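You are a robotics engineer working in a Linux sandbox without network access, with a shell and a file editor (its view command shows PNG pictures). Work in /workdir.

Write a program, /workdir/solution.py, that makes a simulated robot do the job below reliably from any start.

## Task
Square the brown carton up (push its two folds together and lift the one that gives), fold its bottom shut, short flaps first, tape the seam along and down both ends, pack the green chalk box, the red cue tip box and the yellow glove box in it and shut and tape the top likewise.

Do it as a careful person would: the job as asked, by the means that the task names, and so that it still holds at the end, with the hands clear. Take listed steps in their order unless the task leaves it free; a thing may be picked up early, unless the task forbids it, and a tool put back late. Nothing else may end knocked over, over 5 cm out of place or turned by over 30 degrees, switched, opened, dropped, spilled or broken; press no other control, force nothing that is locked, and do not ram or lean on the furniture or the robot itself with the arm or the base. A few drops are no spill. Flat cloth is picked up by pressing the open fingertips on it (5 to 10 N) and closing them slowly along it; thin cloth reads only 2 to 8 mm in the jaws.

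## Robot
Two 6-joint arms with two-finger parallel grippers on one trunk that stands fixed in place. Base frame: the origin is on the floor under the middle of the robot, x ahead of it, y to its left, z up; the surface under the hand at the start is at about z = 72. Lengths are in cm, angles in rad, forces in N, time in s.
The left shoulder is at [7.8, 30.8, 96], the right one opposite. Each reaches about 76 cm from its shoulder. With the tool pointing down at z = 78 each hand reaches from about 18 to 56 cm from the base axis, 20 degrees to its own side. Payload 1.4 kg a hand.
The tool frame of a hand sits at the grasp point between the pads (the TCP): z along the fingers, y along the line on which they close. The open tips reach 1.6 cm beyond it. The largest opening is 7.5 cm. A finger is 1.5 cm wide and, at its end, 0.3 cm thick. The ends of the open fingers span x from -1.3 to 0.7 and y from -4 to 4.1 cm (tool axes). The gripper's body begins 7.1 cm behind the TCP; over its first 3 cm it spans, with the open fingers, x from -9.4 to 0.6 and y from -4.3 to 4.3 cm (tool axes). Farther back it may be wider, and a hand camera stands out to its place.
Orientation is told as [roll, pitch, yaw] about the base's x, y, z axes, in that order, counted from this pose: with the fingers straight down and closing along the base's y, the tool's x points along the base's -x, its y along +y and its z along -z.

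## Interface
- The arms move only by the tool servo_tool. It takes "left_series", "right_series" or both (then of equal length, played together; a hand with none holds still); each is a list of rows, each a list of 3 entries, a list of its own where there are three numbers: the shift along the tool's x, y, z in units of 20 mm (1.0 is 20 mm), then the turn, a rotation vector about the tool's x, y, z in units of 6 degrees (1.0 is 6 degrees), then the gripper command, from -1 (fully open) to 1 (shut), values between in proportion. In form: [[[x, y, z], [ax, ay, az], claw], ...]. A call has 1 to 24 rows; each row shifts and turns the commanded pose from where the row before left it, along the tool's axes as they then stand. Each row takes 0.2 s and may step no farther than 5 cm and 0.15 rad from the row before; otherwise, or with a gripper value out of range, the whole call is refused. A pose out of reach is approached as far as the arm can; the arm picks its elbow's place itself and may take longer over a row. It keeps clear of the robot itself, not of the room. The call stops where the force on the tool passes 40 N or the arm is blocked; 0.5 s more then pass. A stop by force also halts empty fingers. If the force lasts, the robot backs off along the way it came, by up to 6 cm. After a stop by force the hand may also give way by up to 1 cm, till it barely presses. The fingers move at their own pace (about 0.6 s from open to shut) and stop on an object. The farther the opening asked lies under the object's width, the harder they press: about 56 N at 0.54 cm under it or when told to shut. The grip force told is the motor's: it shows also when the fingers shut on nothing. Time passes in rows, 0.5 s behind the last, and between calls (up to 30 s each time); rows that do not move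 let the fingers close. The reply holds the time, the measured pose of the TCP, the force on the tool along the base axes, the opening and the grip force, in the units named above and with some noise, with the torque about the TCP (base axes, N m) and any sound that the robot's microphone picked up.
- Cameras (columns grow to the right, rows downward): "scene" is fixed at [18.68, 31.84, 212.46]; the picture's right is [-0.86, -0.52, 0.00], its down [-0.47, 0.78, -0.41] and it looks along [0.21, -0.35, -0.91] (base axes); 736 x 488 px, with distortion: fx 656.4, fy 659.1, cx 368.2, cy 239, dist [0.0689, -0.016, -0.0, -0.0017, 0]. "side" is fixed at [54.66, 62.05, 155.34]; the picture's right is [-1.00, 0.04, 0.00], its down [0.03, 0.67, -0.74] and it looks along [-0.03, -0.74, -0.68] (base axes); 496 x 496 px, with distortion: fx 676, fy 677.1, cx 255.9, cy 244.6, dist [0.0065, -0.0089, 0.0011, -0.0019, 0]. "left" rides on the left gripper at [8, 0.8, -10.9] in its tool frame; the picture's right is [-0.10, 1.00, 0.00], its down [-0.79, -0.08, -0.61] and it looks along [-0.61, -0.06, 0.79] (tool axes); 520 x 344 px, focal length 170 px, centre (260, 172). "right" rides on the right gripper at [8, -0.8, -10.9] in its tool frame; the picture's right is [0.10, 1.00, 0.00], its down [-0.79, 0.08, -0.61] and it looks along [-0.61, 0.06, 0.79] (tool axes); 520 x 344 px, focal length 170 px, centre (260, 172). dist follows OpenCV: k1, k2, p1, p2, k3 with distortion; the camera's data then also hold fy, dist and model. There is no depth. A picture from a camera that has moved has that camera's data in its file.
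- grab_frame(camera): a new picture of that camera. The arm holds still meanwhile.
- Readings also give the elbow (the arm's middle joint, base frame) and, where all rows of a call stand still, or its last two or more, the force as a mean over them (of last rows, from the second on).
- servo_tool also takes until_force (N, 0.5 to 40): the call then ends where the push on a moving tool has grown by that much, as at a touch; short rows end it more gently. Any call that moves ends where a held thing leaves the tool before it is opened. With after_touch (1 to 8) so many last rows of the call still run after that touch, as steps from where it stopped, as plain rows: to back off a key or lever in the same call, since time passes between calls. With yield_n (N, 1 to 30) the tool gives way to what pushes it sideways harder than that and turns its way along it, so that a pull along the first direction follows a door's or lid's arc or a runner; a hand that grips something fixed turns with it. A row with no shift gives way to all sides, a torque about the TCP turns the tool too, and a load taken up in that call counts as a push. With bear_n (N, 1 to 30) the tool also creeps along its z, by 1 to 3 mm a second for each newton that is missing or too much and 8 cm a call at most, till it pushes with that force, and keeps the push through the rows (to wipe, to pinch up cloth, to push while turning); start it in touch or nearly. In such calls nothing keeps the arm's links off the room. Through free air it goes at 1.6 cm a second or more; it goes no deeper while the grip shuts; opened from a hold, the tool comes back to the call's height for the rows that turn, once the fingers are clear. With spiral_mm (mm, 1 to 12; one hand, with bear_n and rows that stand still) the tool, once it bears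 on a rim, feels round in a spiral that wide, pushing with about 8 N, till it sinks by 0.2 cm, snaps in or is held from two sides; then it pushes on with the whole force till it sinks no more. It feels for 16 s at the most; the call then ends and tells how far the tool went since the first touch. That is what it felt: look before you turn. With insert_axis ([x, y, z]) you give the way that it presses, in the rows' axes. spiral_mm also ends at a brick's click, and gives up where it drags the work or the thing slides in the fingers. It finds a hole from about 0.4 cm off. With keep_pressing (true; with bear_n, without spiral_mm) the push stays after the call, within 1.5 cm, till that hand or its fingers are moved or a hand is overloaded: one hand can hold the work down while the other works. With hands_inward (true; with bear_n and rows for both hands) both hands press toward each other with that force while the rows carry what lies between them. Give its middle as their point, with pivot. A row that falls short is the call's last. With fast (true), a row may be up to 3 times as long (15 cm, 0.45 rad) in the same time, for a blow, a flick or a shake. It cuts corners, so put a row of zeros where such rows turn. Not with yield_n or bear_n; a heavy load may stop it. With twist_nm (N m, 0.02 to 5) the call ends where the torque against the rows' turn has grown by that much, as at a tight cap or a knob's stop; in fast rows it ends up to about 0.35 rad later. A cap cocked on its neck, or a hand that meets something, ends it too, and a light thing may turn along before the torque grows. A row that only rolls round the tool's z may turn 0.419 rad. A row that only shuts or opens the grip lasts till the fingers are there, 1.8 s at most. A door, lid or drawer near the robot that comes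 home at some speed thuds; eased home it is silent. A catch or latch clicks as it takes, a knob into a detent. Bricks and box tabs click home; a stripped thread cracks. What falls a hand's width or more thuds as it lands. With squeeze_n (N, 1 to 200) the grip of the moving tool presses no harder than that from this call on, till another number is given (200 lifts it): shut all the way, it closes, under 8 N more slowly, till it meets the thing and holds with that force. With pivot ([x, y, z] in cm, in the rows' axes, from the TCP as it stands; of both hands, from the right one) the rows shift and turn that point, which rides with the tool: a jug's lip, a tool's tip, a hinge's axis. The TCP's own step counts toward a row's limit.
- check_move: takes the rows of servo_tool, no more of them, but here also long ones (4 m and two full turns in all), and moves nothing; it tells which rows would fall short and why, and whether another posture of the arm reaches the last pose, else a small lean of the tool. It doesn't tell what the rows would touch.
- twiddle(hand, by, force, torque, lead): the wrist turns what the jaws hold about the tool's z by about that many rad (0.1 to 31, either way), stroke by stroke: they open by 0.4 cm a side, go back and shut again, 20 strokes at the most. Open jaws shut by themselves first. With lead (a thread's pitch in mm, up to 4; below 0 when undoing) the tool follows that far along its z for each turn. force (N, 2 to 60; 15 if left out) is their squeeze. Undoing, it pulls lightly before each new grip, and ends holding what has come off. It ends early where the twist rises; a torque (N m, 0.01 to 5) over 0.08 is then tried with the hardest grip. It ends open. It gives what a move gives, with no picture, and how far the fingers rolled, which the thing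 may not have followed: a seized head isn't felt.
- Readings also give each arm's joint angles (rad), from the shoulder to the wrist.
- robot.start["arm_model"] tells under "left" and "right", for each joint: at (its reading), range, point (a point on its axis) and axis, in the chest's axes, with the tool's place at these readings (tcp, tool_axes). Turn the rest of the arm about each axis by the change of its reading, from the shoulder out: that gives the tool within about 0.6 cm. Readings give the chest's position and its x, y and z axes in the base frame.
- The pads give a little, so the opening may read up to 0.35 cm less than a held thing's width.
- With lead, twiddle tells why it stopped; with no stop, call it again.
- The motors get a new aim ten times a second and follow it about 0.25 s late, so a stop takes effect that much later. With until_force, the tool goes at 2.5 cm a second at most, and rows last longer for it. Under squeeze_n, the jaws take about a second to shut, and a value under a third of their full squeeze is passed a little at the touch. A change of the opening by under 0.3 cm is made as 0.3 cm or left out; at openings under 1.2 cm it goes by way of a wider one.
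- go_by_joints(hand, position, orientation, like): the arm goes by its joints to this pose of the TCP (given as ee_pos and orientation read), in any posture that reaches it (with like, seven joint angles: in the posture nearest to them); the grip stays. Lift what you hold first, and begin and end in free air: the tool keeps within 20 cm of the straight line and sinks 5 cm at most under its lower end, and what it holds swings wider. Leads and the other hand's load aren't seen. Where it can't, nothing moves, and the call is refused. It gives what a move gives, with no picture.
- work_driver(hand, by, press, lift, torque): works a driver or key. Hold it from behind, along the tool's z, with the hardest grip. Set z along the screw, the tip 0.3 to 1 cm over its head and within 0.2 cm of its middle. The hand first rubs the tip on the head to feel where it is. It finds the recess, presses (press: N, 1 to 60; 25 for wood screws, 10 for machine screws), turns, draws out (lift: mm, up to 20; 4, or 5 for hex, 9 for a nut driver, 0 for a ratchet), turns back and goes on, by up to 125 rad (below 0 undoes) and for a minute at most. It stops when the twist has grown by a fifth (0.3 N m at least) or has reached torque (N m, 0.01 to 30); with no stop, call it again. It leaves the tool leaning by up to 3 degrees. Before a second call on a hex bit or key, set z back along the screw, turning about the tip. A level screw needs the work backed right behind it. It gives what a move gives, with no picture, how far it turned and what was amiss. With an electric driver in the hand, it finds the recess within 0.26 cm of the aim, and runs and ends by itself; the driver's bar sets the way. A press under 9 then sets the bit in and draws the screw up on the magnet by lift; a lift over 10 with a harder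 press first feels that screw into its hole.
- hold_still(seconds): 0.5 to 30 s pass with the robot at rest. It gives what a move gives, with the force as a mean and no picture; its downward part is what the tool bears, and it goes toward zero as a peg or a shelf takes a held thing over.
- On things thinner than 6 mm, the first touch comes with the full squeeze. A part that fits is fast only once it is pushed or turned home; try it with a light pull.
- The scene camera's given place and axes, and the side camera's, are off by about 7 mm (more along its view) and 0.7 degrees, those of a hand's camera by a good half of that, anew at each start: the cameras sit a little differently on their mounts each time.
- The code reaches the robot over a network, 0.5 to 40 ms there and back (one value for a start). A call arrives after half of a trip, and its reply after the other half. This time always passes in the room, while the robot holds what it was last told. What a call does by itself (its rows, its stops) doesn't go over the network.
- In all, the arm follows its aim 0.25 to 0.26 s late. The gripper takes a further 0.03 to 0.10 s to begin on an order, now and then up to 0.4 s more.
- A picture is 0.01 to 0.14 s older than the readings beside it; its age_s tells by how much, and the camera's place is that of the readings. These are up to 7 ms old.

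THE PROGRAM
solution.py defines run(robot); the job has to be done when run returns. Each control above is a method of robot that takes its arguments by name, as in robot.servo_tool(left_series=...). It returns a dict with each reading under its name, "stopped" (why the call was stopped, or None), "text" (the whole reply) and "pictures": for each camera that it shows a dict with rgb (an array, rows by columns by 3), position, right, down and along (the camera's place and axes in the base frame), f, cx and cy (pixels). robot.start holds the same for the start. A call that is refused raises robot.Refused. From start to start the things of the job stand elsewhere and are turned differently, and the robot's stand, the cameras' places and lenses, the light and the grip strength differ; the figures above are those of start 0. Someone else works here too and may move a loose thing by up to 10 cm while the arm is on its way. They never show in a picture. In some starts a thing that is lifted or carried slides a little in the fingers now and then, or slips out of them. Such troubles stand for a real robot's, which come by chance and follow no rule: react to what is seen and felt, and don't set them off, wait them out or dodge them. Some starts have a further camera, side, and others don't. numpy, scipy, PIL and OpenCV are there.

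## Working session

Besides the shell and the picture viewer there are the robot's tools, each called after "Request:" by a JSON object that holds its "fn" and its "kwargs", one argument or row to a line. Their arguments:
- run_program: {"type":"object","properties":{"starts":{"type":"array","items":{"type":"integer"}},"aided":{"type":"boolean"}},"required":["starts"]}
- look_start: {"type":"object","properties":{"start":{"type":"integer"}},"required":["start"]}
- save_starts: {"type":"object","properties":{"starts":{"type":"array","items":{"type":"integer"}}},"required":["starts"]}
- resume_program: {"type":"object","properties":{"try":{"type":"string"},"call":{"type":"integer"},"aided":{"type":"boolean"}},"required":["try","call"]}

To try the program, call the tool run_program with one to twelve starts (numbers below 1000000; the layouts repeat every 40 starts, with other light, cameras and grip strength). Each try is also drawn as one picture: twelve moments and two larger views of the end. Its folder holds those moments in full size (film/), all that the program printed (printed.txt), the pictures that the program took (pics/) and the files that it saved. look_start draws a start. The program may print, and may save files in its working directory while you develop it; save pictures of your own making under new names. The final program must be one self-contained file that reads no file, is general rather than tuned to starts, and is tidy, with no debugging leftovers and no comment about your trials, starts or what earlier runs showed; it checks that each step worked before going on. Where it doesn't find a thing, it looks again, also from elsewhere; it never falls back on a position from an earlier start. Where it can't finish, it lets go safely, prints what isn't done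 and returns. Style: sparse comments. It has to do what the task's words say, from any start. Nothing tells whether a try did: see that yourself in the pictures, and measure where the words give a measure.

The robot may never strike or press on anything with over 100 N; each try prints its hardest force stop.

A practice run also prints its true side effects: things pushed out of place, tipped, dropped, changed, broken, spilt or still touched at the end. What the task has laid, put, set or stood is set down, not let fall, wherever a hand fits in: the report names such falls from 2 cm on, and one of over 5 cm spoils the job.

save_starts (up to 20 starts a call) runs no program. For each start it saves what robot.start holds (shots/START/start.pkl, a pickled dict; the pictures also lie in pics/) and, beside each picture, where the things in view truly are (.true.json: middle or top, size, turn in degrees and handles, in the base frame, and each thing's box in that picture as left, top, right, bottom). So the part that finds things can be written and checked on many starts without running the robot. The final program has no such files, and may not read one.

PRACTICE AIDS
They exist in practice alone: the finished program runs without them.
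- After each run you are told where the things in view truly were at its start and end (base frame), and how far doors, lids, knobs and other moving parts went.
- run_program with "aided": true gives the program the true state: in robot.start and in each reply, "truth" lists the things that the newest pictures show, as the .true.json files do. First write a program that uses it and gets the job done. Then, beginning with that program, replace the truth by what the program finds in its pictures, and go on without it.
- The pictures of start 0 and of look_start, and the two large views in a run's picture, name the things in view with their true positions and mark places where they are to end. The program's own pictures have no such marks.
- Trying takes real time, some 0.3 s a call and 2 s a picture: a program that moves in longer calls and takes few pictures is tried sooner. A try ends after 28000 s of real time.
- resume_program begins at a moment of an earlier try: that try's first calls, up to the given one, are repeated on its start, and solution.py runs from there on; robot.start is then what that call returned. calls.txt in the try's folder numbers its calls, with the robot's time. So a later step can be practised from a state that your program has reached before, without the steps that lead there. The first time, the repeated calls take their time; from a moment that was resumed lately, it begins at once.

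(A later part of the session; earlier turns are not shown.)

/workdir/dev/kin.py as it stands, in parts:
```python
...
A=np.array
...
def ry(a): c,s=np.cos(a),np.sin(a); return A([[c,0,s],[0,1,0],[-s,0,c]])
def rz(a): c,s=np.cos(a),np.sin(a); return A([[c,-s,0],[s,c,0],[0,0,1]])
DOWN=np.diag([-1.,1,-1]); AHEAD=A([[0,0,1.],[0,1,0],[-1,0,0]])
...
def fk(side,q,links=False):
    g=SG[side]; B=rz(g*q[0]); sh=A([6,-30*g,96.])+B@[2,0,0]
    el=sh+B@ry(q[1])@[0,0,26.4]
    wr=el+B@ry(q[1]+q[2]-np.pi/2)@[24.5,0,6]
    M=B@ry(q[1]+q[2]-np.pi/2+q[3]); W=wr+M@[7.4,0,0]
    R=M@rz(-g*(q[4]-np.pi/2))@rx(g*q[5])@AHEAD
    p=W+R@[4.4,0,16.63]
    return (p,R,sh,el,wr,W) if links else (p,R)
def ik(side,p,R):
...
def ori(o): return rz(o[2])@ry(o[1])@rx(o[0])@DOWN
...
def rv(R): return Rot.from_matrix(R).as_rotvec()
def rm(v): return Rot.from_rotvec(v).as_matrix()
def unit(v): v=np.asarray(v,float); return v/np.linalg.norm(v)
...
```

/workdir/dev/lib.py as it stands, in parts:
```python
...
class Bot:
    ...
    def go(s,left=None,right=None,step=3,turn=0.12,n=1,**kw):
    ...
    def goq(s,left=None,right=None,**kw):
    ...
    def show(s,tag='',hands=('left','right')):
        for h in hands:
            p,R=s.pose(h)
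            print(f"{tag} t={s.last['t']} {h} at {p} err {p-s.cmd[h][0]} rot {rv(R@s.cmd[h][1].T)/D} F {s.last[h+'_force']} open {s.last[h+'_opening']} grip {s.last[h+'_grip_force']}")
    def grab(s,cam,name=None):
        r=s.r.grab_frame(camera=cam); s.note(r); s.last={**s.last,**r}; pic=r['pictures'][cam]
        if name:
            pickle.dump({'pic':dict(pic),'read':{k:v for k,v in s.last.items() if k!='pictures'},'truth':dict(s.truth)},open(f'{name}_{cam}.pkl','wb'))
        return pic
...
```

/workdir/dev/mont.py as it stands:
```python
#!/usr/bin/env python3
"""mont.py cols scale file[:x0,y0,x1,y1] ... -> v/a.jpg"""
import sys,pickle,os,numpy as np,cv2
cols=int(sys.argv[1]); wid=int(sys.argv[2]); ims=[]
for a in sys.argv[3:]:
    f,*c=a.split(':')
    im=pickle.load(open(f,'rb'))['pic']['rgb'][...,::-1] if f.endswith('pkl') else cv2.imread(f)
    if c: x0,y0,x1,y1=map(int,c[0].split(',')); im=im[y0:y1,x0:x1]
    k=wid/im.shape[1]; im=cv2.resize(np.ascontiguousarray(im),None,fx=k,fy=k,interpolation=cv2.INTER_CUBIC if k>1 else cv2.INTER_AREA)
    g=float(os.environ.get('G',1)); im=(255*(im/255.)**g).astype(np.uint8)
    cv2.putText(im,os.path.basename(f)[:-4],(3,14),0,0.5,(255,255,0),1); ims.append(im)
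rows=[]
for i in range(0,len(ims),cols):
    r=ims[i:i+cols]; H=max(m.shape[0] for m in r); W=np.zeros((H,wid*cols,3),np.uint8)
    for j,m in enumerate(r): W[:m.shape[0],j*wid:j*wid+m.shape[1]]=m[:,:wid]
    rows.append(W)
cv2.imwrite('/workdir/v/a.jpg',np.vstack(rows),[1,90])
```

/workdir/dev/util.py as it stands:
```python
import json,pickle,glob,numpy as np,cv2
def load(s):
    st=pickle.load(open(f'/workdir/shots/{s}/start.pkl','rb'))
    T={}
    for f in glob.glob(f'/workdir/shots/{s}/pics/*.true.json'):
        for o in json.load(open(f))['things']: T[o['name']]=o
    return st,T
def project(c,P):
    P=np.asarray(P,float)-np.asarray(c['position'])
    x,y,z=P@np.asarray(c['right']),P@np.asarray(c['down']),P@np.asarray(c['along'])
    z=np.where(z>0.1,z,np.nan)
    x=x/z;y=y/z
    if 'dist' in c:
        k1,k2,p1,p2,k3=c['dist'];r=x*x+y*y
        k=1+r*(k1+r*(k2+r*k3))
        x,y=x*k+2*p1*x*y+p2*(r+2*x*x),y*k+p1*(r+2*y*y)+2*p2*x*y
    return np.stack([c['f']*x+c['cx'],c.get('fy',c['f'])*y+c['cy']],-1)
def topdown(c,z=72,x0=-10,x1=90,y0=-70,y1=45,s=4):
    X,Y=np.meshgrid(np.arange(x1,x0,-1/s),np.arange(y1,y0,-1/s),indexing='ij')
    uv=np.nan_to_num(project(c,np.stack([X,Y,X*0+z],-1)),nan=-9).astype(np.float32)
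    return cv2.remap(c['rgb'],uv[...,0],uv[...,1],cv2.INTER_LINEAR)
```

View /workdir/v/a.jpg

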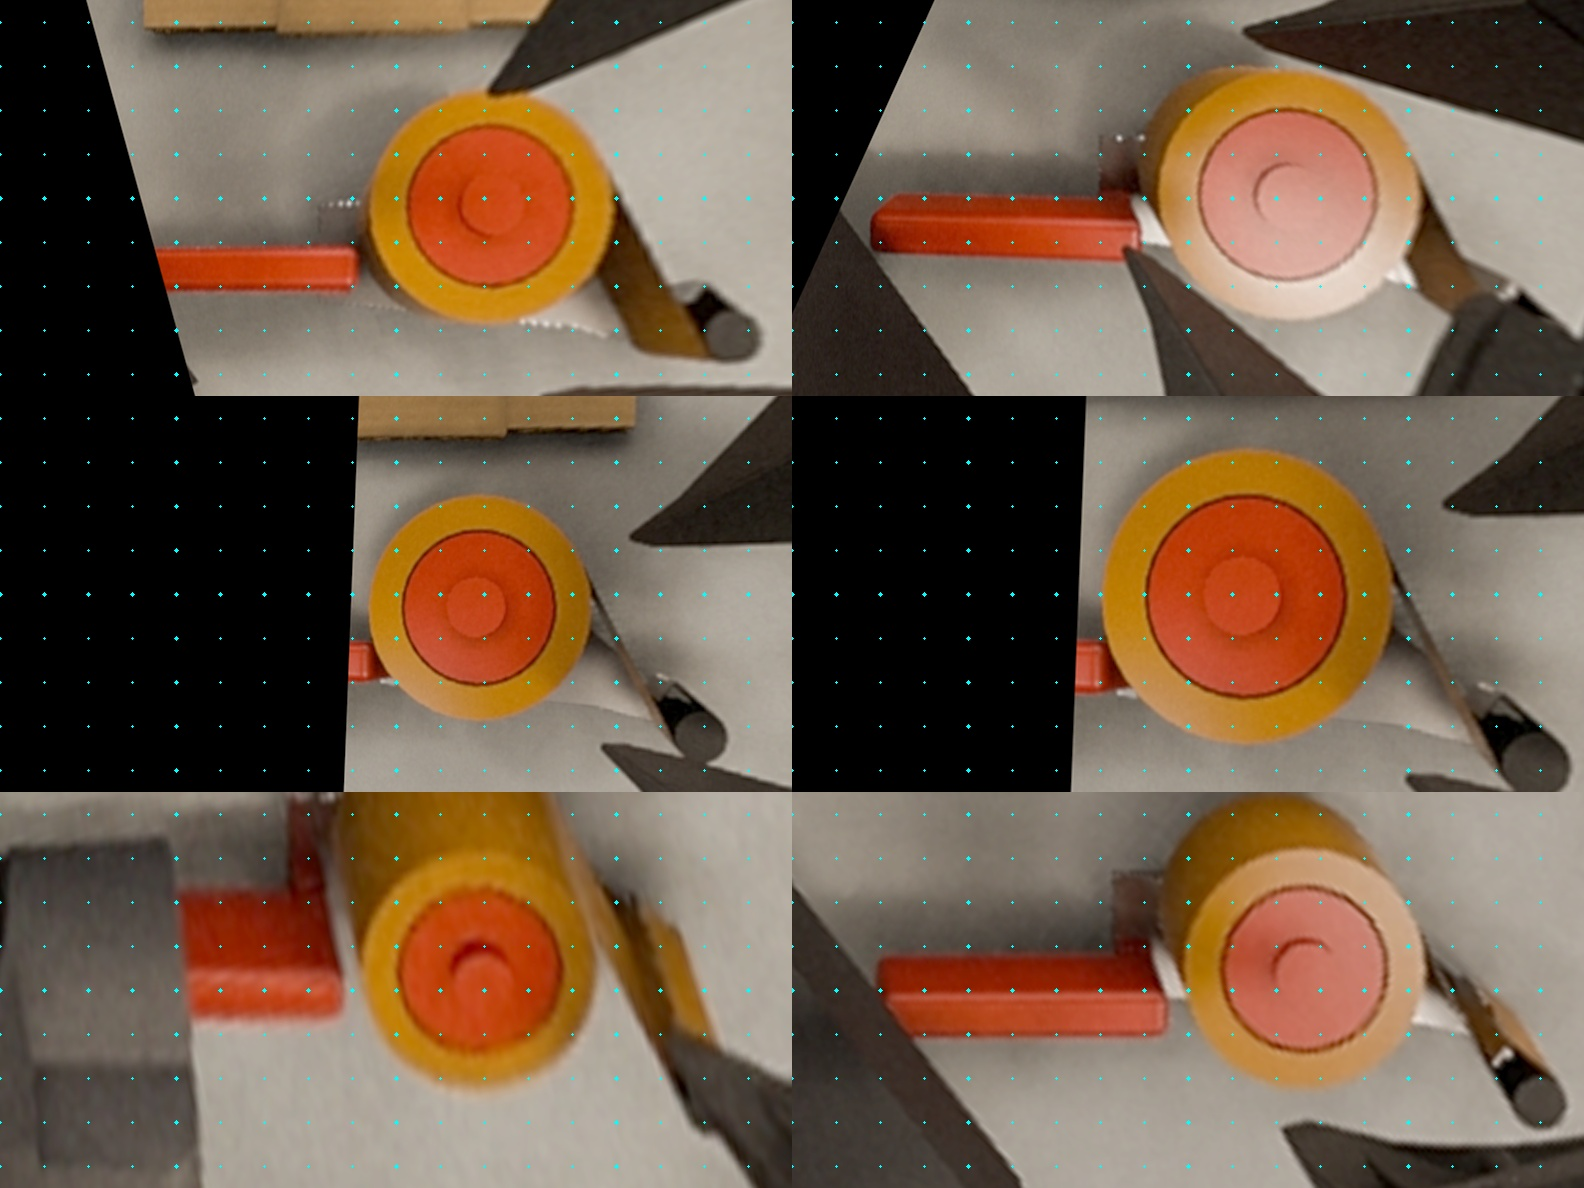

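```bash
cd /workdir; cat >> dev/lib.py <<'E'
CAMP={'left':A([8,0.8,-10.9]),'right':A([8,-0.8,-10.9])}
E
cat > solution.py <<'E'
import sys,os,time
sys.path.insert(0,'/workdir/dev')
from lib import *
def run(robot):
    b=Bot(robot)
    g=b.truth['red tape gun']; G=rz(g['yaw']*D); c=A(g['centre'])
    roller=c+G@[15,-6,2.9]
    b.goq(right=[[35,-40,92],DOWN]); 
    for i,(yaw,pit,off) in enumerate([(-0.3,0.25,[0,0,9]),(-1.5,0.2,[-1.5,0,8.5]),(-2.3,0.0,[4,4,8.5]),(0.9,0,[-3,-6,8.5])]):
        R=rz(yaw)@ry(pit)@DOWN
        p=roller+off-R@CAMP['right']
        print(p,ik('right',p,R))
        b.goq(right=[p+[0,0,8],R]); b.go(right=[p,R]); b.show('m',['right'])
        b.grab('right',f'g{i}'); b.go(right=[p+[0,0,8],R])
E
```

```text
(no output)
```

Request:
{"fn": "run_program", "kwargs": {
  "starts": [2],
  "aided": true
}}

```text
start 2: the program ran to its end; ended at 23 s after 18 calls; force stops 0; side effects: none; picture: runs/004_start2/film.png
truly, at the start (base frame, cm): brown carton middle [49.1, -1.1, 72.2], turned -135.0 degrees; green chalk box middle [50.1, 25.5, 73.4], turned 30.0 degrees; brown carton inside top [46.0, 2.1, 79.8], turned -135.0 degrees; red cue tip box middle [65.9, 17.1, 73.5], turned -142.0 degrees; yellow glove box middle [70.9, 5.9, 73.7], turned -83.0 degrees; brown carton back bottom flap middle [32.3, -5.4, 73.1], turned to 0.0 degrees (shut 90.0, open 0.0); brown carton left bottom flap middle [45.6, 7.4, 72.8], turned to 0.0 degrees (shut 90.0, open 0.0); brown carton right bottom flap middle [30.1, -8.1, 72.4], turned to -0.0 degrees (shut 90.0, open 0.0); brown carton front bottom flap middle [42.9, 5.2, 72.2], turned to 0.0 degrees (shut 90.0, open 0.0); brown carton back wall middle [38.5, -11.7, 73.1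], turned to 178.0 degrees (shut 90.0, open 0.0); red tape gun middle [19.7, -24.6, 74.9], turned -45.0 degrees; brown carton left wall middle [51.6, 1.4, 72.8], turned to 2.0 degrees (shut 90.0, open 0.0); brown carton back top flap middle [44.8, -17.9, 73.1], turned to 0.0 degrees (shut 90.0, open 0.0); brown carton front top flap middle [55.4, -7.3, 72.2], turned to 0.0 degrees (shut 90.0, open 0.0); brown carton left top flap middle [57.6, -4.6, 72.8], turned to 0.0 degrees (shut 90.0, open 0.0)
truly, at the end (base frame, cm): brown carton middle [49.1, -1.1, 72.2], turned -135.0 degrees; green chalk box middle [50.1, 25.5, 73.4], turned 30.0 degrees; brown carton inside top [46.0, 2.1, 79.8], turned -135.0 degrees; red cue tip box middle [65.9, 17.1, 73.5], turned -142.0 degrees; yellow glove box middle [70.9, 5.9, 73.7], turned -83.0 degrees; red tape gun middle [19.7, -24.6, 74.9], turned -45.0 degrees; brown carton left bottom flap middle [45.6, 7.4, 72.8], turned to 0.0 degrees (shut 90.0, open 0.0); brown carton right top flap middle [42.1, -20.1, 72.4], turned to -0.0 degrees (shut 90.0, open 0.0); cracked collar middle [7.4, -51.3, 72.9], turned -135.0 degrees; brown carton front bottom flap middle [42.9, 5.2, 72.2], turned to 0.0 degrees (shut 90.0, open 0.0); brown carton back top flap middle [44.8, -17.9, 73.1], turned to 0.0 degrees (shut 90.0, open 0.0); brown carton back wall middle [38.5, -11.7, 73.1], turned to 178.0 degrees (shut 90.0, open 0.0); brown carton left wall middle [51.6, 1.4, 72.8], turned to 2.0 degrees (shut 90.0, open 0.0); brown carton right bottom flap middle [30.1, -8.1, 72.4], turned to -0.0 degrees (shut 90.0, open 0.0); brown carton back bottom flap middle [32.3, -5.4, 73.1], turned to 0.0 degrees (shut 90.0, open 0.0); brown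 carton left top flap middle [57.6, -4.6, 72.8], turned to 0.0 degrees (shut 90.0, open 0.0)
truly, parts that move: brown carton back bottom flap turns from 90 (shut) to 0 (open) degrees: 0 at the start, 0 to 0 on the way, 0 at the end; brown carton left bottom flap turns from 90 (shut) to 0 (open) degrees: 0 at the start, 0 to 0 on the way, 0 at the end; brown carton right bottom flap turns from 90 (shut) to 0 (open) degrees: -0 at the start, -0 to -0 on the way, -0 at the end; brown carton front bottom flap turns from 90 (shut) to 0 (open) degrees: 0 at the start, 0 to 0 on the way, 0 at the end; brown carton back wall turns from 90 (shut) to 0 (open) degrees: 178 at the start, 178 to 178 on the way, 178 at the end; brown carton left wall turns from 90 (shut) to 0 (open) degrees: 2 at the start, 2 to 2 on the way, 2 at the end; brown carton back top flap turns from 90 (shut) to 0 (open) degrees: 0 at the start, 0 to 0 on the way, 0 at the end; brown carton front top flap turns from 90 (shut) to 0 (open) degrees: 0 at the start, 0 to 0 on the way, 0 at the end
[ 31.13 -40.18  74.26] (array([-0.36,  0.76,  1.88,  0.75,  1.59, -0.06]), np.float64(0.7855178292144254))
m t=5.0 right at [ 31.16 -39.98  75.17] err [0.03 0.2  0.91] rot [ 0.69 -0.03  0.63] F [0.5, 1.2, 1.3] open 7.52 grip 0.0
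[ 25.76 -45.05  74.03] (array([-0.84,  0.62,  2.16,  0.52,  1.45,  0.65]), np.float64(0.8926135150275161))
m t=9.9 right at [ 25.63 -45.13  74.83] err [-0.13 -0.08  0.8 ] rot [-0.    0.79  0.9 ] F [1.1, -0.9, 1.3] open 7.52 grip 0.1
[ 25.33 -41.95  75.4 ] (array([-0.75,  0.3 ,  2.56,  0.29,  1.57,  1.55]), np.float64(0.4947779275151891))
m t=13.7 right at [ 25.2  -41.9   81.85] err [-0.13  0.05  6.45] rot [ 0.49 -0.05  0.06] F [-1.5, -1.6, 2.0] open 7.52 grip 0.2
[ 27.41 -38.69  75.4 ] (array([-0.21,  0.36,  2.46,  0.32,  1.57, -1.11]), np.float64(0.5931911754268113))
m t=22.1 right at [ 26.85 -38.62  81.8 ] err [-0.56  0.07  6.4 ] rot [ 0.7   1.13 -1.15] F [0.6, -1.1, 2.4] open 7.52 grip 0.0
```

```bash
cd /workdir/runs/004_start2; G=0.6 ../../dev/mont.py 2 800 g0_right.pkl:130,0,390,190 g1_right.pkl:130,0,390,190 g2_right.pkl:130,0,390,190 g3_right.pkl:130,0,390,190; python3 -c "
import pickle
for i in (2,3): print(pickle.load(open(f'g{i}_right.pkl','rb'))['read']['right_joint angles'])"
```

```text
[-0.756, 0.051, 0.0, 2.475, 0.621, 1.564, 1.543]
[-0.222, 0.134, 0.0, 2.382, 0.646, 1.564, -1.101]
```

View /workdir/v/a.jpg

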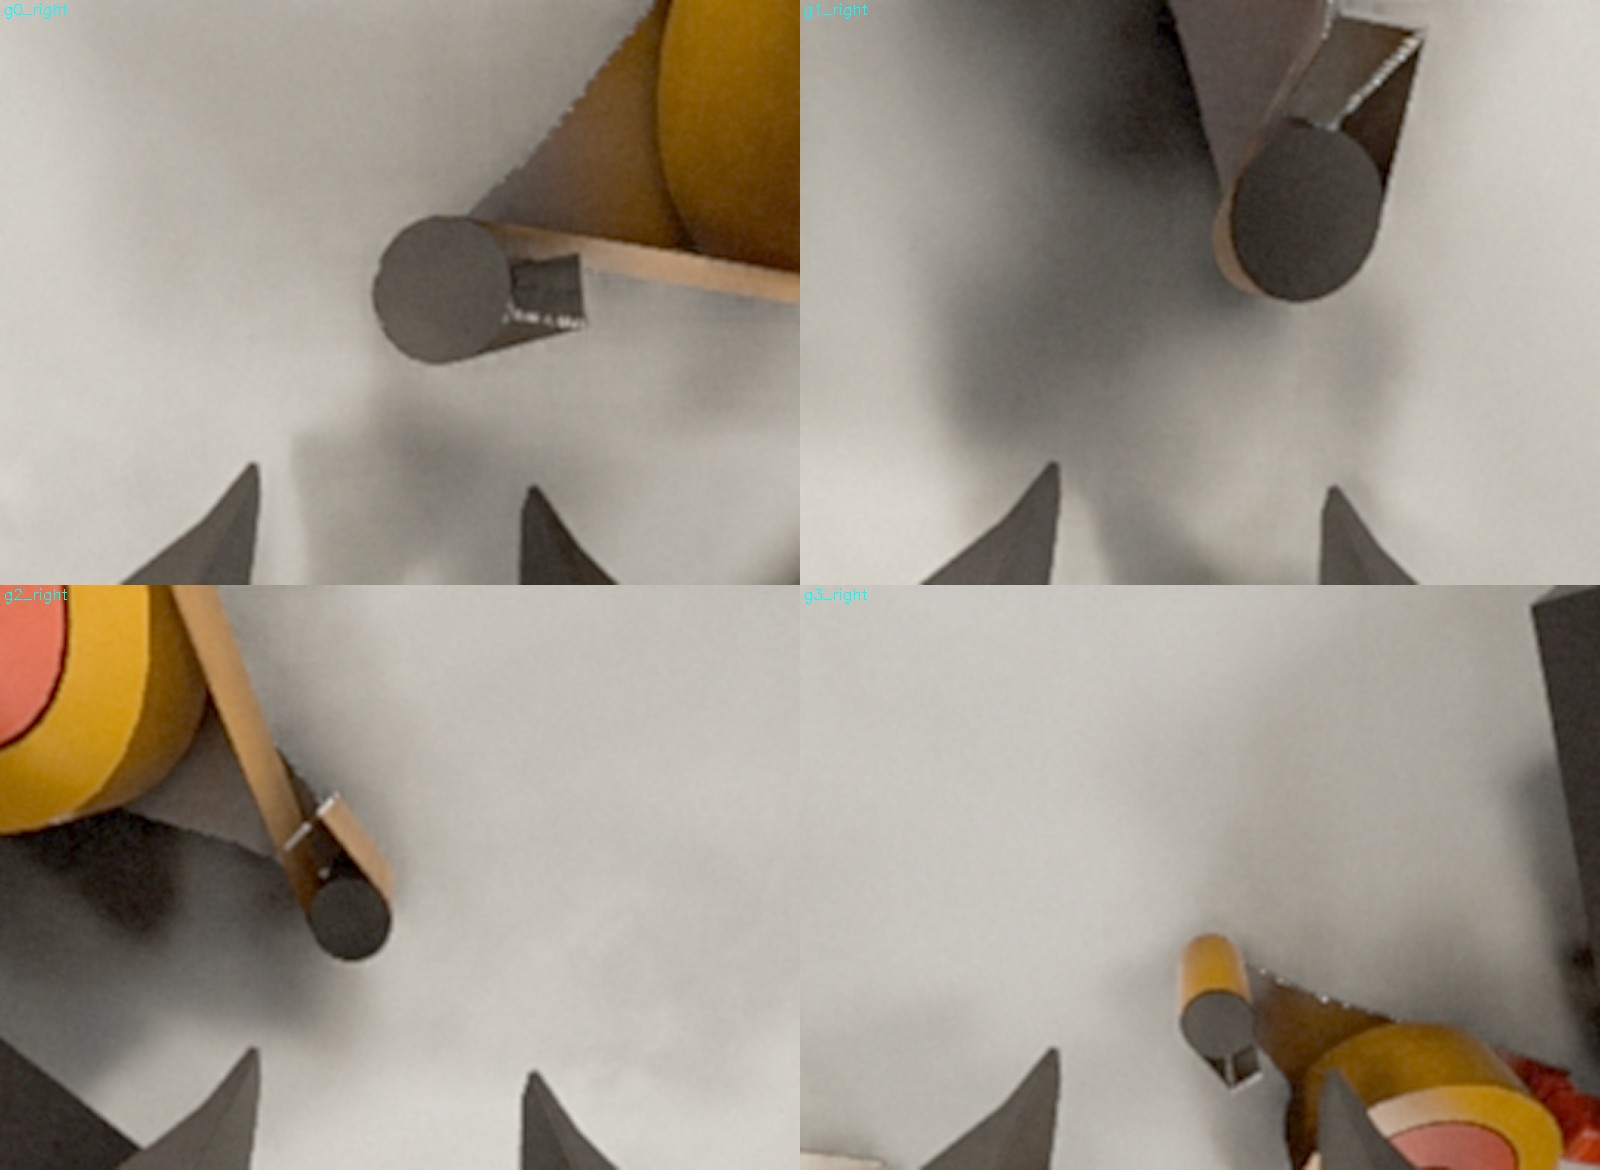

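```bash
cd /workdir; cat > solution.py <<'E'
import sys,os,time
sys.path.insert(0,'/workdir/dev')
from lib import *
PARK={'left':([30,38,100],rz(0.3)@DOWN),'right':([25,-45,100],rz(-0.6)@DOWN)}
def run(robot):
    b=Bot(robot); rng=np.random.default_rng(1)
    c=(A(b.truth['brown carton back wall']['centre'])+b.truth['brown carton left wall']['centre'])/2
    L=b.truth.get('carton leaflet',{'centre':[70,-25,0]})['centre']
    b.goq(left=PARK['left'],right=PARK['right']); b.grab('scene','s'); b.grab('side','s')
    for h in ('right','left'):
        k=0
        while k<22:
            q=A([rng.uniform(0,1.3),rng.uniform(-0.4,1.2),rng.uniform(0.6,2.5),rng.uniform(-0.3,1.4),rng.uniform(0.7,2.4),rng.uniform(-1.8,1.8)])
            p,R,sh,el,wr,W=fk(h,q,True); cam=p+R@CAMP[h]
            d=R.T@(c-cam); dist=np.linalg.norm(d)
            if not(86<p[2]<105 and cam[2]>92 and W[2]>95 and min(p[0],cam[0],W[0])>24 and 22<dist<38): continue
            if max((x[0]-L[0]-x[1]+L[1])/1.414 for x in (p,W,cam))>-12: continue
            if unit(d)@unit([-0.25,0,1])<0.93: continue
            b.goq(**{h:(p,R)}); b.go(**{h:[]}); b.grab(h,f'c{k:02d}'); k+=1
        b.goq(**{h:PARK[h]})
E
```

```text
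(no output)
```

Request:
{"fn": "run_program", "kwargs": {
  "starts": [2,10],
  "aided": true
}}

```text
start 2: the program ran to its end; ended at 200 s after 143 calls; force stops 0; side effects: none; picture: runs/005_start2/film.png
truly, at the start (base frame, cm): brown carton middle [49.1, -1.1, 72.2], turned -135.0 degrees; green chalk box middle [50.1, 25.5, 73.4], turned 30.0 degrees; brown carton inside top [46.0, 2.1, 79.8], turned -135.0 degrees; red cue tip box middle [65.9, 17.1, 73.5], turned -142.0 degrees; yellow glove box middle [70.9, 5.9, 73.7], turned -83.0 degrees; brown carton back bottom flap middle [32.3, -5.4, 73.1], turned to 0.0 degrees (shut 90.0, open 0.0); brown carton left bottom flap middle [45.6, 7.4, 72.8], turned to 0.0 degrees (shut 90.0, open 0.0); brown carton right bottom flap middle [30.1, -8.1, 72.4], turned to -0.0 degrees (shut 90.0, open 0.0); brown carton front bottom flap middle [42.9, 5.2, 72.2], turned to 0.0 degrees (shut 90.0, open 0.0); brown carton back wall middle [38.5, -11.7, 73.1], turned to 178.0 degrees (shut 90.0, open 0.0); red tape gun middle [19.7, -24.6, 74.9], turned -45.0 degrees; brown carton left wall middle [51.6, 1.4, 72.8], turned to 2.0 degrees (shut 90.0, open 0.0); brown carton back top flap middle [44.8, -17.9, 73.1], turned to 0.0 degrees (shut 90.0, open 0.0); brown carton front top flap middle [55.4, -7.3, 72.2], turned to 0.0 degrees (shut 90.0, open 0.0); brown carton left top flap middle [57.6, -4.6, 72.8], turned to 0.0 degrees (shut 90.0, open 0.0)
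truly, at the end (base frame, cm): brown carton middle [49.1, -1.1, 72.2], turned -135.0 degrees; green chalk box middle [50.1, 25.5, 73.4], turned 30.0 degrees; brown carton inside top [46.0, 2.1, 79.8], turned -135.0 degrees; red cue tip box middle [65.9, 17.1, 73.5], turned -142.0 degrees; yellow glove box middle [70.9, 5.9, 73.7], turned -83.0 degrees; red tape gun middle [19.7, -24.6, 74.9], turned -45.0 degrees; cracked collar middle [7.4, -51.3, 72.9], turned -135.0 degrees; cue extension leaflet middle [17.9, -80.2, 85.3], turned -135.0 degrees; brown carton right top flap middle [42.1, -20.1, 72.4], turned to -0.0 degrees (shut 90.0, open 0.0); brown carton right wall middle [36.0, -14.2, 72.4], turned to 2.0 degrees (shut 90.0, open 0.0); brown carton back top flap middle [44.8, -17.9, 73.1], turned to 0.0 degrees (shut 90.0, open 0.0); brown carton left bottom flap middle [45.6, 7.4, 72.8], turned to 0.0 degrees (shut 90.0, open 0.0); brown carton front bottom flap middle [42.9, 5.2, 72.2], turned to 0.0 degrees (shut 90.0, open 0.0); brown carton back wall middle [38.5, -11.7, 73.1], turned to 178.0 degrees (shut 90.0, open 0.0)
truly, parts that move: brown carton back bottom flap turns from 90 (shut) to 0 (open) degrees: 0 at the start, 0 to 0 on the way, 0 at the end; brown carton left bottom flap turns from 90 (shut) to 0 (open) degrees: 0 at the start, 0 to 0 on the way, 0 at the end; brown carton right bottom flap turns from 90 (shut) to 0 (open) degrees: -0 at the start, -0 to -0 on the way, -0 at the end; brown carton front bottom flap turns from 90 (shut) to 0 (open) degrees: 0 at the start, 0 to 0 on the way, 0 at the end; brown carton back wall turns from 90 (shut) to 0 (open) degrees: 178 at the start, 178 to 178 on the way, 178 at the end; brown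 carton left wall turns from 90 (shut) to 0 (open) degrees: 2 at the start, 2 to 2 on the way, 2 at the end; brown carton back top flap turns from 90 (shut) to 0 (open) degrees: 0 at the start, 0 to 0 on the way, 0 at the end; brown carton front top flap turns from 90 (shut) to 0 (open) degrees: 0 at the start, 0 to 0 on the way, 0 at the end

start 10: the program ran to its end; ended at 183 s after 144 calls; force stops 0; side effects: none; picture: runs/005_start10/film.png
truly, at the start (base frame, cm): brown carton middle [50.4, -13.1, 72.2], turned -128.0 degrees; green chalk box middle [60.7, 7.2, 73.4], turned 60.0 degrees; brown carton inside top [46.8, -10.4, 79.8], turned -128.0 degrees; red cue tip box middle [54.9, 15.9, 73.5], turned -138.0 degrees; yellow glove box middle [68.1, -2.9, 73.7], turned 166.0 degrees; brown carton back bottom flap middle [34.1, -19.4, 73.1], turned to 0.0 degrees (shut 90.0, open 0.0); brown carton back wall middle [41.1, -24.9, 73.1], turned to 178.0 degrees (shut 90.0, open 0.0); brown carton right bottom flap middle [32.2, -22.4, 72.4], turned to -0.0 degrees (shut 90.0, open 0.0); brown carton back top flap middle [48.1, -30.4, 73.1], turned to 0.0 degrees (shut 90.0, open 0.0); brown carton front bottom flap middle [43.4, -7.6, 72.2], turned to 0.0 degrees (shut 90.0, open 0.0); brown carton left bottom flap middle [45.8, -5.1, 72.8], turned to 0.0 degrees (shut 90.0, open 0.0); brown carton left wall middle [52.5, -10.4, 72.8], turned to 2.0 degrees (shut 90.0, open 0.0); red tape gun middle [28.0, -43.5, 74.9], turned -37.0 degrees; brown carton front top flap middle [57.3, -18.6, 72.2], turned to 0.0 degrees (shut 90.0, open 0.0); brown carton left top flap middle [59.2, -15.6, 72.8], turned to 0.0 degrees (shut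 90.0, open 0.0); carton leaflet middle [75.8, -37.8, 85.3], turned -136.0 degrees
truly, at the end (base frame, cm): brown carton middle [50.4, -13.1, 72.2], turned -128.0 degrees; green chalk box middle [60.7, 7.2, 73.4], turned 60.0 degrees; brown carton inside top [46.8, -10.4, 79.8], turned -128.0 degrees; red cue tip box middle [54.9, 15.9, 73.5], turned -138.0 degrees; yellow glove box middle [68.1, -2.9, 73.7], turned 166.0 degrees; red tape gun middle [28.0, -43.5, 74.9], turned -37.0 degrees; brown carton right wall middle [38.9, -27.7, 72.4], turned to 2.0 degrees (shut 90.0, open 0.0); cracked collar middle [11.0, -61.9, 72.9], turned -135.0 degrees; brown carton right bottom flap middle [32.2, -22.4, 72.4], turned to -0.0 degrees (shut 90.0, open 0.0); white collar middle [3.9, -54.8, 72.9], turned -135.0 degrees; brown carton back wall middle [41.1, -24.9, 73.1], turned to 178.0 degrees (shut 90.0, open 0.0); brown carton back bottom flap middle [34.1, -19.4, 73.1], turned to 0.0 degrees (shut 90.0, open 0.0); brown carton back top flap middle [48.1, -30.4, 73.1], turned to 0.0 degrees (shut 90.0, open 0.0)
truly, parts that move: brown carton back bottom flap turns from 90 (shut) to 0 (open) degrees: 0 at the start, 0 to 0 on the way, 0 at the end; brown carton back wall turns from 90 (shut) to 0 (open) degrees: 178 at the start, 178 to 178 on the way, 178 at the end; brown carton right bottom flap turns from 90 (shut) to 0 (open) degrees: -0 at the start, -0 to -0 on the way, -0 at the end; brown carton back top flap turns from 90 (shut) to 0 (open) degrees: 0 at the start, 0 to 0 on the way, 0 at the end; brown carton front bottom flap turns from 90 (shut) to 0 (open) degrees: 0 at the start, 0 to 0 on the way, 0 at the end; brown carton left bottom flap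 turns from 90 (shut) to 0 (open) degrees: 0 at the start, 0 to 0 on the way, 0 at the end; brown carton left wall turns from 90 (shut) to 0 (open) degrees: 2 at the start, 2 to 2 on the way, 2 at the end; brown carton front top flap turns from 90 (shut) to 0 (open) degrees: 0 at the start, 0 to 0 on the way, 0 at the end
```

```bash
cd /workdir/runs/005_start2; ../../dev/mont.py 4 480 c0[0-7]_right.pkl c0[0-7]_left.pkl
```

```text
(no output)
```

View /workdir/v/a.jpg

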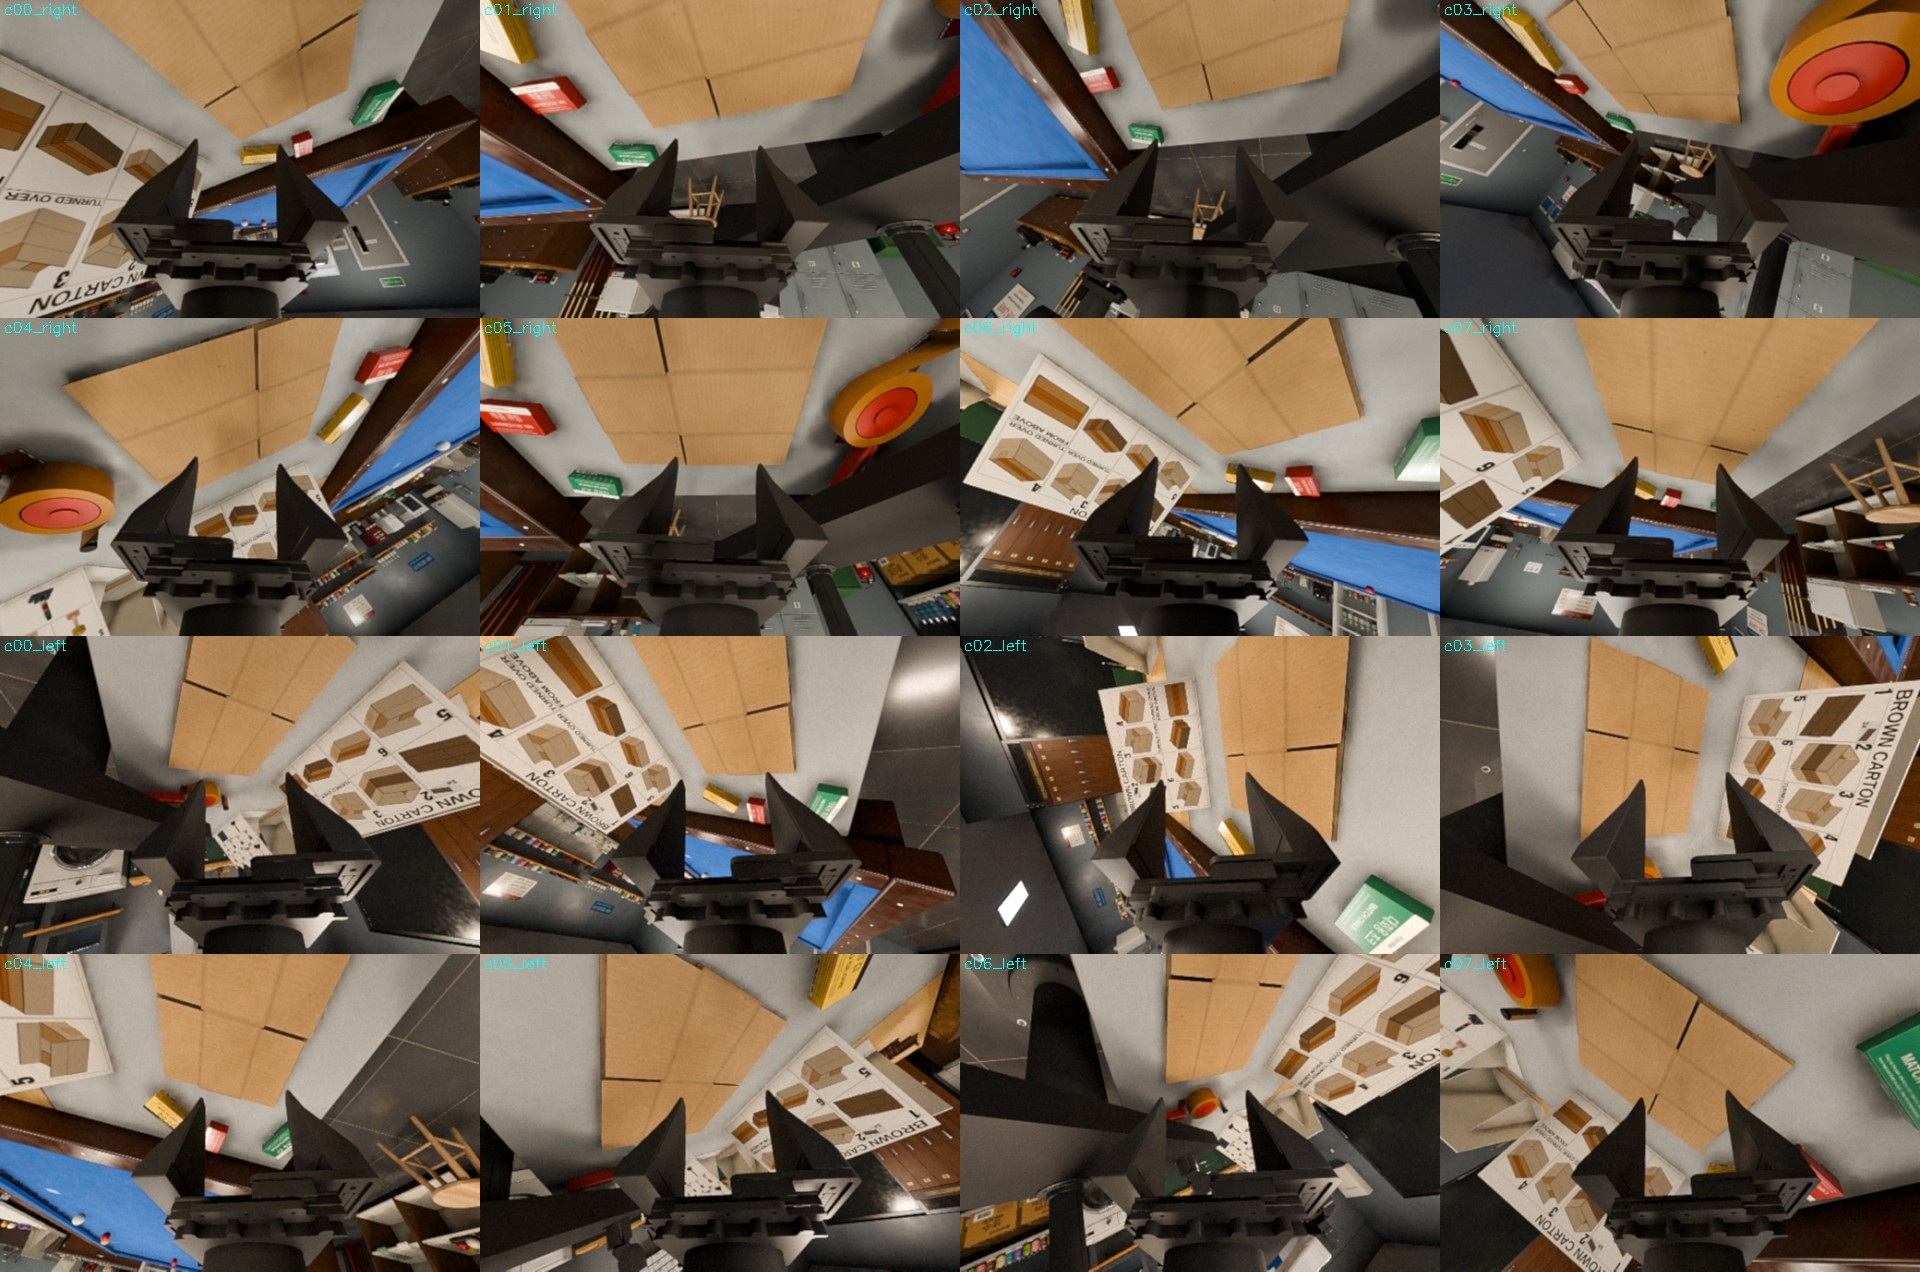

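```bash
cd /workdir
cat > dev/sfm.py <<'E'
import sys; sys.path.insert(0,'/workdir/dev')
from util import *
from kin import *
from scipy.optimize import least_squares
from scipy.sparse import lil_matrix
from scipy.ndimage import map_coordinates, gaussian_filter
np.set_printoptions(precision=2,suppress=True,linewidth=170)
run=sys.argv[1]
F=sorted(glob.glob(run+'/c*_right.pkl'))+sorted(glob.glob(run+'/c*_left.pkl'))
Ds=[pickle.load(open(f,'rb')) for f in F]; N=len(Ds)
C0=A([d['pic']['position'] for d in Ds]); R0=A([rm(rv(np.column_stack([d['pic'][k] for k in('right','down','along')]))) for d in Ds])
f=Ds[0]['pic']['f']; fs=A([d['pic']['f'] for d in Ds]); cc=A([259.5,171.5])
T=Ds[-1]['truth']; fw=A(T['brown carton']['centre']); e=A(T['brown carton right wall']['centre'])-T['brown carton left wall']['centre']; e[2]=0; e=unit(e); t=np.cross([0,0,1],e); fw[2]=0
sift=cv2.SIFT_create(3000,contrastThreshold=0.02); K=[]
for d in Ds:
    g=cv2.resize(cv2.cvtColor(d['pic']['rgb'],7),None,fx=2,fy=2,interpolation=cv2.INTER_CUBIC); m=np.full(g.shape,255,np.uint8); m[280:,220:820]=0
    k,de=sift.detectAndCompute(g,m); K.append(((A([x.pt for x in k])+.5)/2-.5,np.sqrt(de/de.sum(1,keepdims=True))))
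def ray(i,uv,R): v=np.c_[(uv-cc)/fs[i],np.ones(len(uv))]@R[i].T; return v/np.linalg.norm(v,axis=1,keepdims=True)
M=[]
for i in range(N):
    for j in range(i):
        S=K[i][1]@K[j][1].T; a=S.argmax(1); s=np.sort(S,1)
        ok=(S.argmax(0)[a]==np.arange(len(a)))&(np.sqrt(2-2*s[:,-1].clip(0,1))<0.78*np.sqrt(2-2*s[:,-2].clip(0,1)))
        u,v=K[i][0][ok],K[j][0][a[ok]]
        if len(u)<15: continue
        E,inl=cv2.findEssentialMat((u-cc)/fs[i],(v-cc)/fs[j],np.eye(3),cv2.USAC_MAGSAC,0.999,0.7/f)
        if inl is None or inl.sum()<14: continue
        inl=inl.ravel()>0; M+=[(i,j,*x,*y) for x,y in zip(u[inl],v[inl])]
M=A(M); I,J=M[:,0].astype(int),M[:,1].astype(int); print(len(M),'matches',np.bincount(np.r_[I,J]))
bi=np.c_[(M[:,2:4]-cc)/fs[I,None],np.ones(len(M))]; bj=np.c_[(M[:,4:6]-cc)/fs[J,None],np.ones(len(M))]
bi/=np.linalg.norm(bi,axis=1,keepdims=True); bj/=np.linalg.norm(bj,axis=1,keepdims=True)
card=[]
for d in Ds:
    x=gaussian_filter(d['pic']['rgb'].astype(float),(0.6,0.6,0)); card.append((x[...,0]-x[...,2]))
def pts(Ci):
    P=[];Nn=[]
    for s in np.arange(-10,25.5,1.):
        for g in(-1,1):
            if min(abs(s-4),abs(s-11))>0.8: P.append([s,12.6*g,73.3-max(0,4-s)*0.035]); Nn.append([0,g,0])
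    for y in np.arange(-4.5,5,0.75):
        P+=[[-11.1,y,72.7],[26.1,y,73.25]]; Nn+=[[-1,0,0],[1,0,0]]
    B=np.column_stack([e,t,[0,0,1]]); P=A(P)@B.T+fw; Nn=A(Nn)@B.T
    far=((P-Ci)*Nn).sum(1)>0
    return P[far],Nn[far]
def pr(i,P,C,R): x=(P-C[i])@R[i]; return x[:,:2]/np.maximum(x[:,2:],1)*fs[i]+cc
def cams(x): x=x.reshape(N,6); return C0+x[:,:3],rm(x[:,3:])@R0
x=np.zeros(N*6)
for it,w in enumerate([0,14,10,6,4,3,3]):
    C,R=cams(x); O=[]
    for i in range(N if w else 0):
        P,Nn=pts(C[i]); uv=pr(i,P,C,R); tg=pr(i,P+np.cross(Nn,[0,0,.1]),C,R)-uv; n=tg[:,::-1]*[1,-1]; n/=np.linalg.norm(n,axis=1,keepdims=True)
        n*=np.sign(((pr(i,P+.1*Nn,C,R)-uv)*n).sum(1))[:,None]
        k=np.arange(-w,w+.1,.25); S=uv[:,None]+k[None,:,None]*n[:,None]
        ok=(S.min(1)>1).all(1)&(S.max(1)<[518,342]).all(1)&~((uv[:,1]>140)&(abs(uv[:,0]-260)<150))
        pf=map_coordinates(card[i],[S[...,1],S[...,0]],order=1); g=pf[:,:-4]-pf[:,4:]; a=g.argmax(1); ok&=g.max(1)>18
        O+=[(i,*P[m],*(uv[m]+k[a[m]+2]*n[m]),*n[m]) for m in np.nonzero(ok)[0]]
    O=A(O).reshape(-1,8); OI=O[:,0].astype(int)
    def res(x):
        C,R=cams(x); a=np.einsum('nij,nj->ni',R[I],bi); b=np.einsum('nij,nj->ni',R[J],bj); d=C[I]-C[J]; d/=np.linalg.norm(d,axis=1,keepdims=True)
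        na,nb=np.cross(d,a),np.cross(d,b); r1=(na*b).sum(1)/np.sqrt((na**2).sum(1)+(nb**2).sum(1))*f*2
        y=np.einsum('nji,nj->ni',R[OI],O[:,1:4]-C[OI]); r2=((y[:,:2]/y[:,2:]*fs[OI,None]+cc-O[:,4:6])*O[:,6:8]).sum(1)*2
        return np.r_[r1,r2,(x.reshape(N,6)/[4,4,4,.2,.2,.2]).ravel()]
    sp=lil_matrix((len(M)+len(O)+6*N,6*N),dtype=int)
    for k in range(6):
        sp[np.arange(len(M)),I*6+k]=1; sp[np.arange(len(M)),J*6+k]=1; sp[len(M)+np.arange(len(O)),OI*6+k]=1
    sp[len(M)+len(O)+np.arange(6*N),np.arange(6*N)]=1
    for sc in ([20,5,1] if it==0 else [max(1,w/3)]):
      for _ in range(5):
        r=res(x); Jm=np.zeros((len(r),6*N),np.float32)
        for k in range(6*N):
            y=x.copy(); y[k]+=1e-5; Jm[:,k]=(res(y)-r)/1e-5
        wt=1/(1+(r/sc)**2); wt[-6*N:]=1
        x=x-np.linalg.solve((Jm.T*wt)@Jm,(Jm.T*wt)@r)
    r=res(x); print(it,len(O),np.median(abs(r[:len(M)]))/2,np.median(abs(r[len(M):len(M)+len(O)]))/2 if w else 0)
C,R=cams(x)
pickle.dump([dict(f=F[i],C=C[i],R=R[i],C0=C0[i],R0=R0[i],read=Ds[i]['read'],n=np.bincount(np.r_[I,J],minlength=N)[i]) for i in range(N)],open(run+'/sfm.pkl','wb'))
for i in range(N):
    h=F[i].split('_')[-1][:-4]; rd=Ds[i]['read']; p,Rt=A(rd[h+'_ee_pos']),ori(rd[h+'_orientation']); dR=R[i]@R0[i].T
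    if i%2==0: print(h,'dC',C[i]-C0[i],'dTCP',C[i]+dR@(p-C0[i])-p,'rot',np.degrees(rv(dR)),'tool',np.degrees(Rt.T@rv(dR)))
E
time python3 dev/sfm.py runs/005_start2
```

```text
6353 matches [353 112 114   0  85  65 427 386 777 128 505 245 115 110 178  28 188 795  33  15  68 497 526 608 348 477 224 260 474 157 166 141 483 113 492 204  87 615 398 283 651 328
 253 194]
0 0 0.15075515330330347 0
1 1369 0.19227794006047888 0.3753615884302659
2 1424 0.1702098801000218 0.3283181620344431
3 1432 0.15012194427724096 0.2884998511200866
4 1427 0.13782382728999504 0.2588151347611055
5 1417 0.1300843595701253 0.25510448829124555
6 1422 0.12898013637081945 0.2571865085745151
right dC [-0.75 -0.77  0.29] dTCP [-0.81 -0.52  0.36] rot [ 0.3  -0.24  1.09] tool [-0.68 -0.03 -0.93]
right dC [-0.11 -0.99 -0.04] dTCP [-0.33 -0.93  0.03] rot [ 0.45 -0.17  1.56] tool [ 0.18 -0.87 -1.38]
right dC [-0.6  -0.49 -0.03] dTCP [-0.39 -0.25  0.03] rot [ 0.25 -0.54  1.23] tool [-0.81  0.5  -0.98]
right dC [-0.62 -0.69  0.19] dTCP [-0.62 -0.49  0.07] rot [0.3  0.49 0.84] tool [-0.69  0.29 -0.7 ]
right dC [-0.86 -0.76 -0.21] dTCP [-1.01 -0.57 -0.01] rot [ 0.09 -1.14  1.11] tool [-0.35 -0.81 -1.32]
right dC [-0.84 -0.8  -0.05] dTCP [-0.91 -0.56  0.12] rot [ 0.58 -0.74  1.32] tool [-0.25 -0.86 -1.35]
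right dC [-0.49 -0.56 -0.03] dTCP [-0.48 -0.62 -0.07] rot [-0.14 -0.82  1.07] tool [ 0.66  0.16 -1.17]
right dC [-0.77 -0.51  0.39] dTCP [-0.5  -0.22  0.37] rot [ 0.92 -0.74  1.23] tool [-0.98  0.72 -1.2 ]
right dC [-1.56 -0.28 -0.63] dTCP [-1.29 -0.44 -0.65] rot [-0.97 -1.74  1.  ] tool [ 2.05  0.48 -0.74]
right dC [-1.48 -2.14  1.4 ] dTCP [-1.56 -1.59  1.33] rot [1.7  0.46 1.63] tool [-0.55  2.34 -0.01]
right dC [-3.55 -9.09  7.56] dTCP [-3.56 -9.21  7.42] rot [-0.61 -0.77  0.7 ] tool [ 0.26  0.6  -1.02]
left dC [ 0.92 -0.41  1.16] dTCP [0.02 0.06 0.57] rot [ 2.92  0.45 -4.07] tool [2.89 2.08 3.55]
left dC [-0.11 -0.62 -0.53] dTCP [-0.08 -0.76 -0.33] rot [ 2.11 -2.36 -2.01] tool [-1.3   0.08  3.51]
left dC [-0.94 -0.37 -0.76] dTCP [-0.42 -0.28 -0.44] rot [ 2.64 -0.33 -4.1 ] tool [-0.77 -1.86  4.45]
left dC [ 0.42 -0.61 -0.87] dTCP [-0.14 -0.18 -1.36] rot [ 2.07 -1.24 -3.41] tool [1.58 0.84 3.78]
left dC [-0.34  0.04  4.43] dTCP [-1.24  0.57  3.4 ] rot [ 4.88  1.83 -3.35] tool [0.69 6.03 1.2 ]
left dC [-0.54  0.01 -0.24] dTCP [-0.33 -0.2  -0.11] rot [ 2.56  0.3  -3.96] tool [-1.58 -0.59  4.41]
left dC [-0.38  0.1  -0.42] dTCP [-0.19 -0.13 -0.26] rot [ 2.91 -0.21 -3.87] tool [-1.6  -0.57  4.54]
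left dC [-0.01 -0.3  -0.49] dTCP [-0.24 -0.63 -0.35] rot [ 1.51 -2.25 -2.8 ] tool [-0.87  0.78  3.71]
left dC [-0.04 -0.4  -0.22] dTCP [ 0.14 -0.6  -0.05] rot [-0.16 -2.2  -2.42] tool [-0.68 -0.33  3.19]
left dC [ 0.67 -0.18  1.16] dTCP [-0.17  0.29  0.3 ] rot [ 4.04  0.21 -3.88] tool [3.09 2.31 4.07]
left dC [-0.18 -0.73 -0.94] dTCP [-0.45 -0.16 -1.6 ] rot [ 2.9  -1.81 -2.74] tool [1.67 1.17 3.88]
real	0m52.331s
user	1m30.305s
sys	0m0.798s
```

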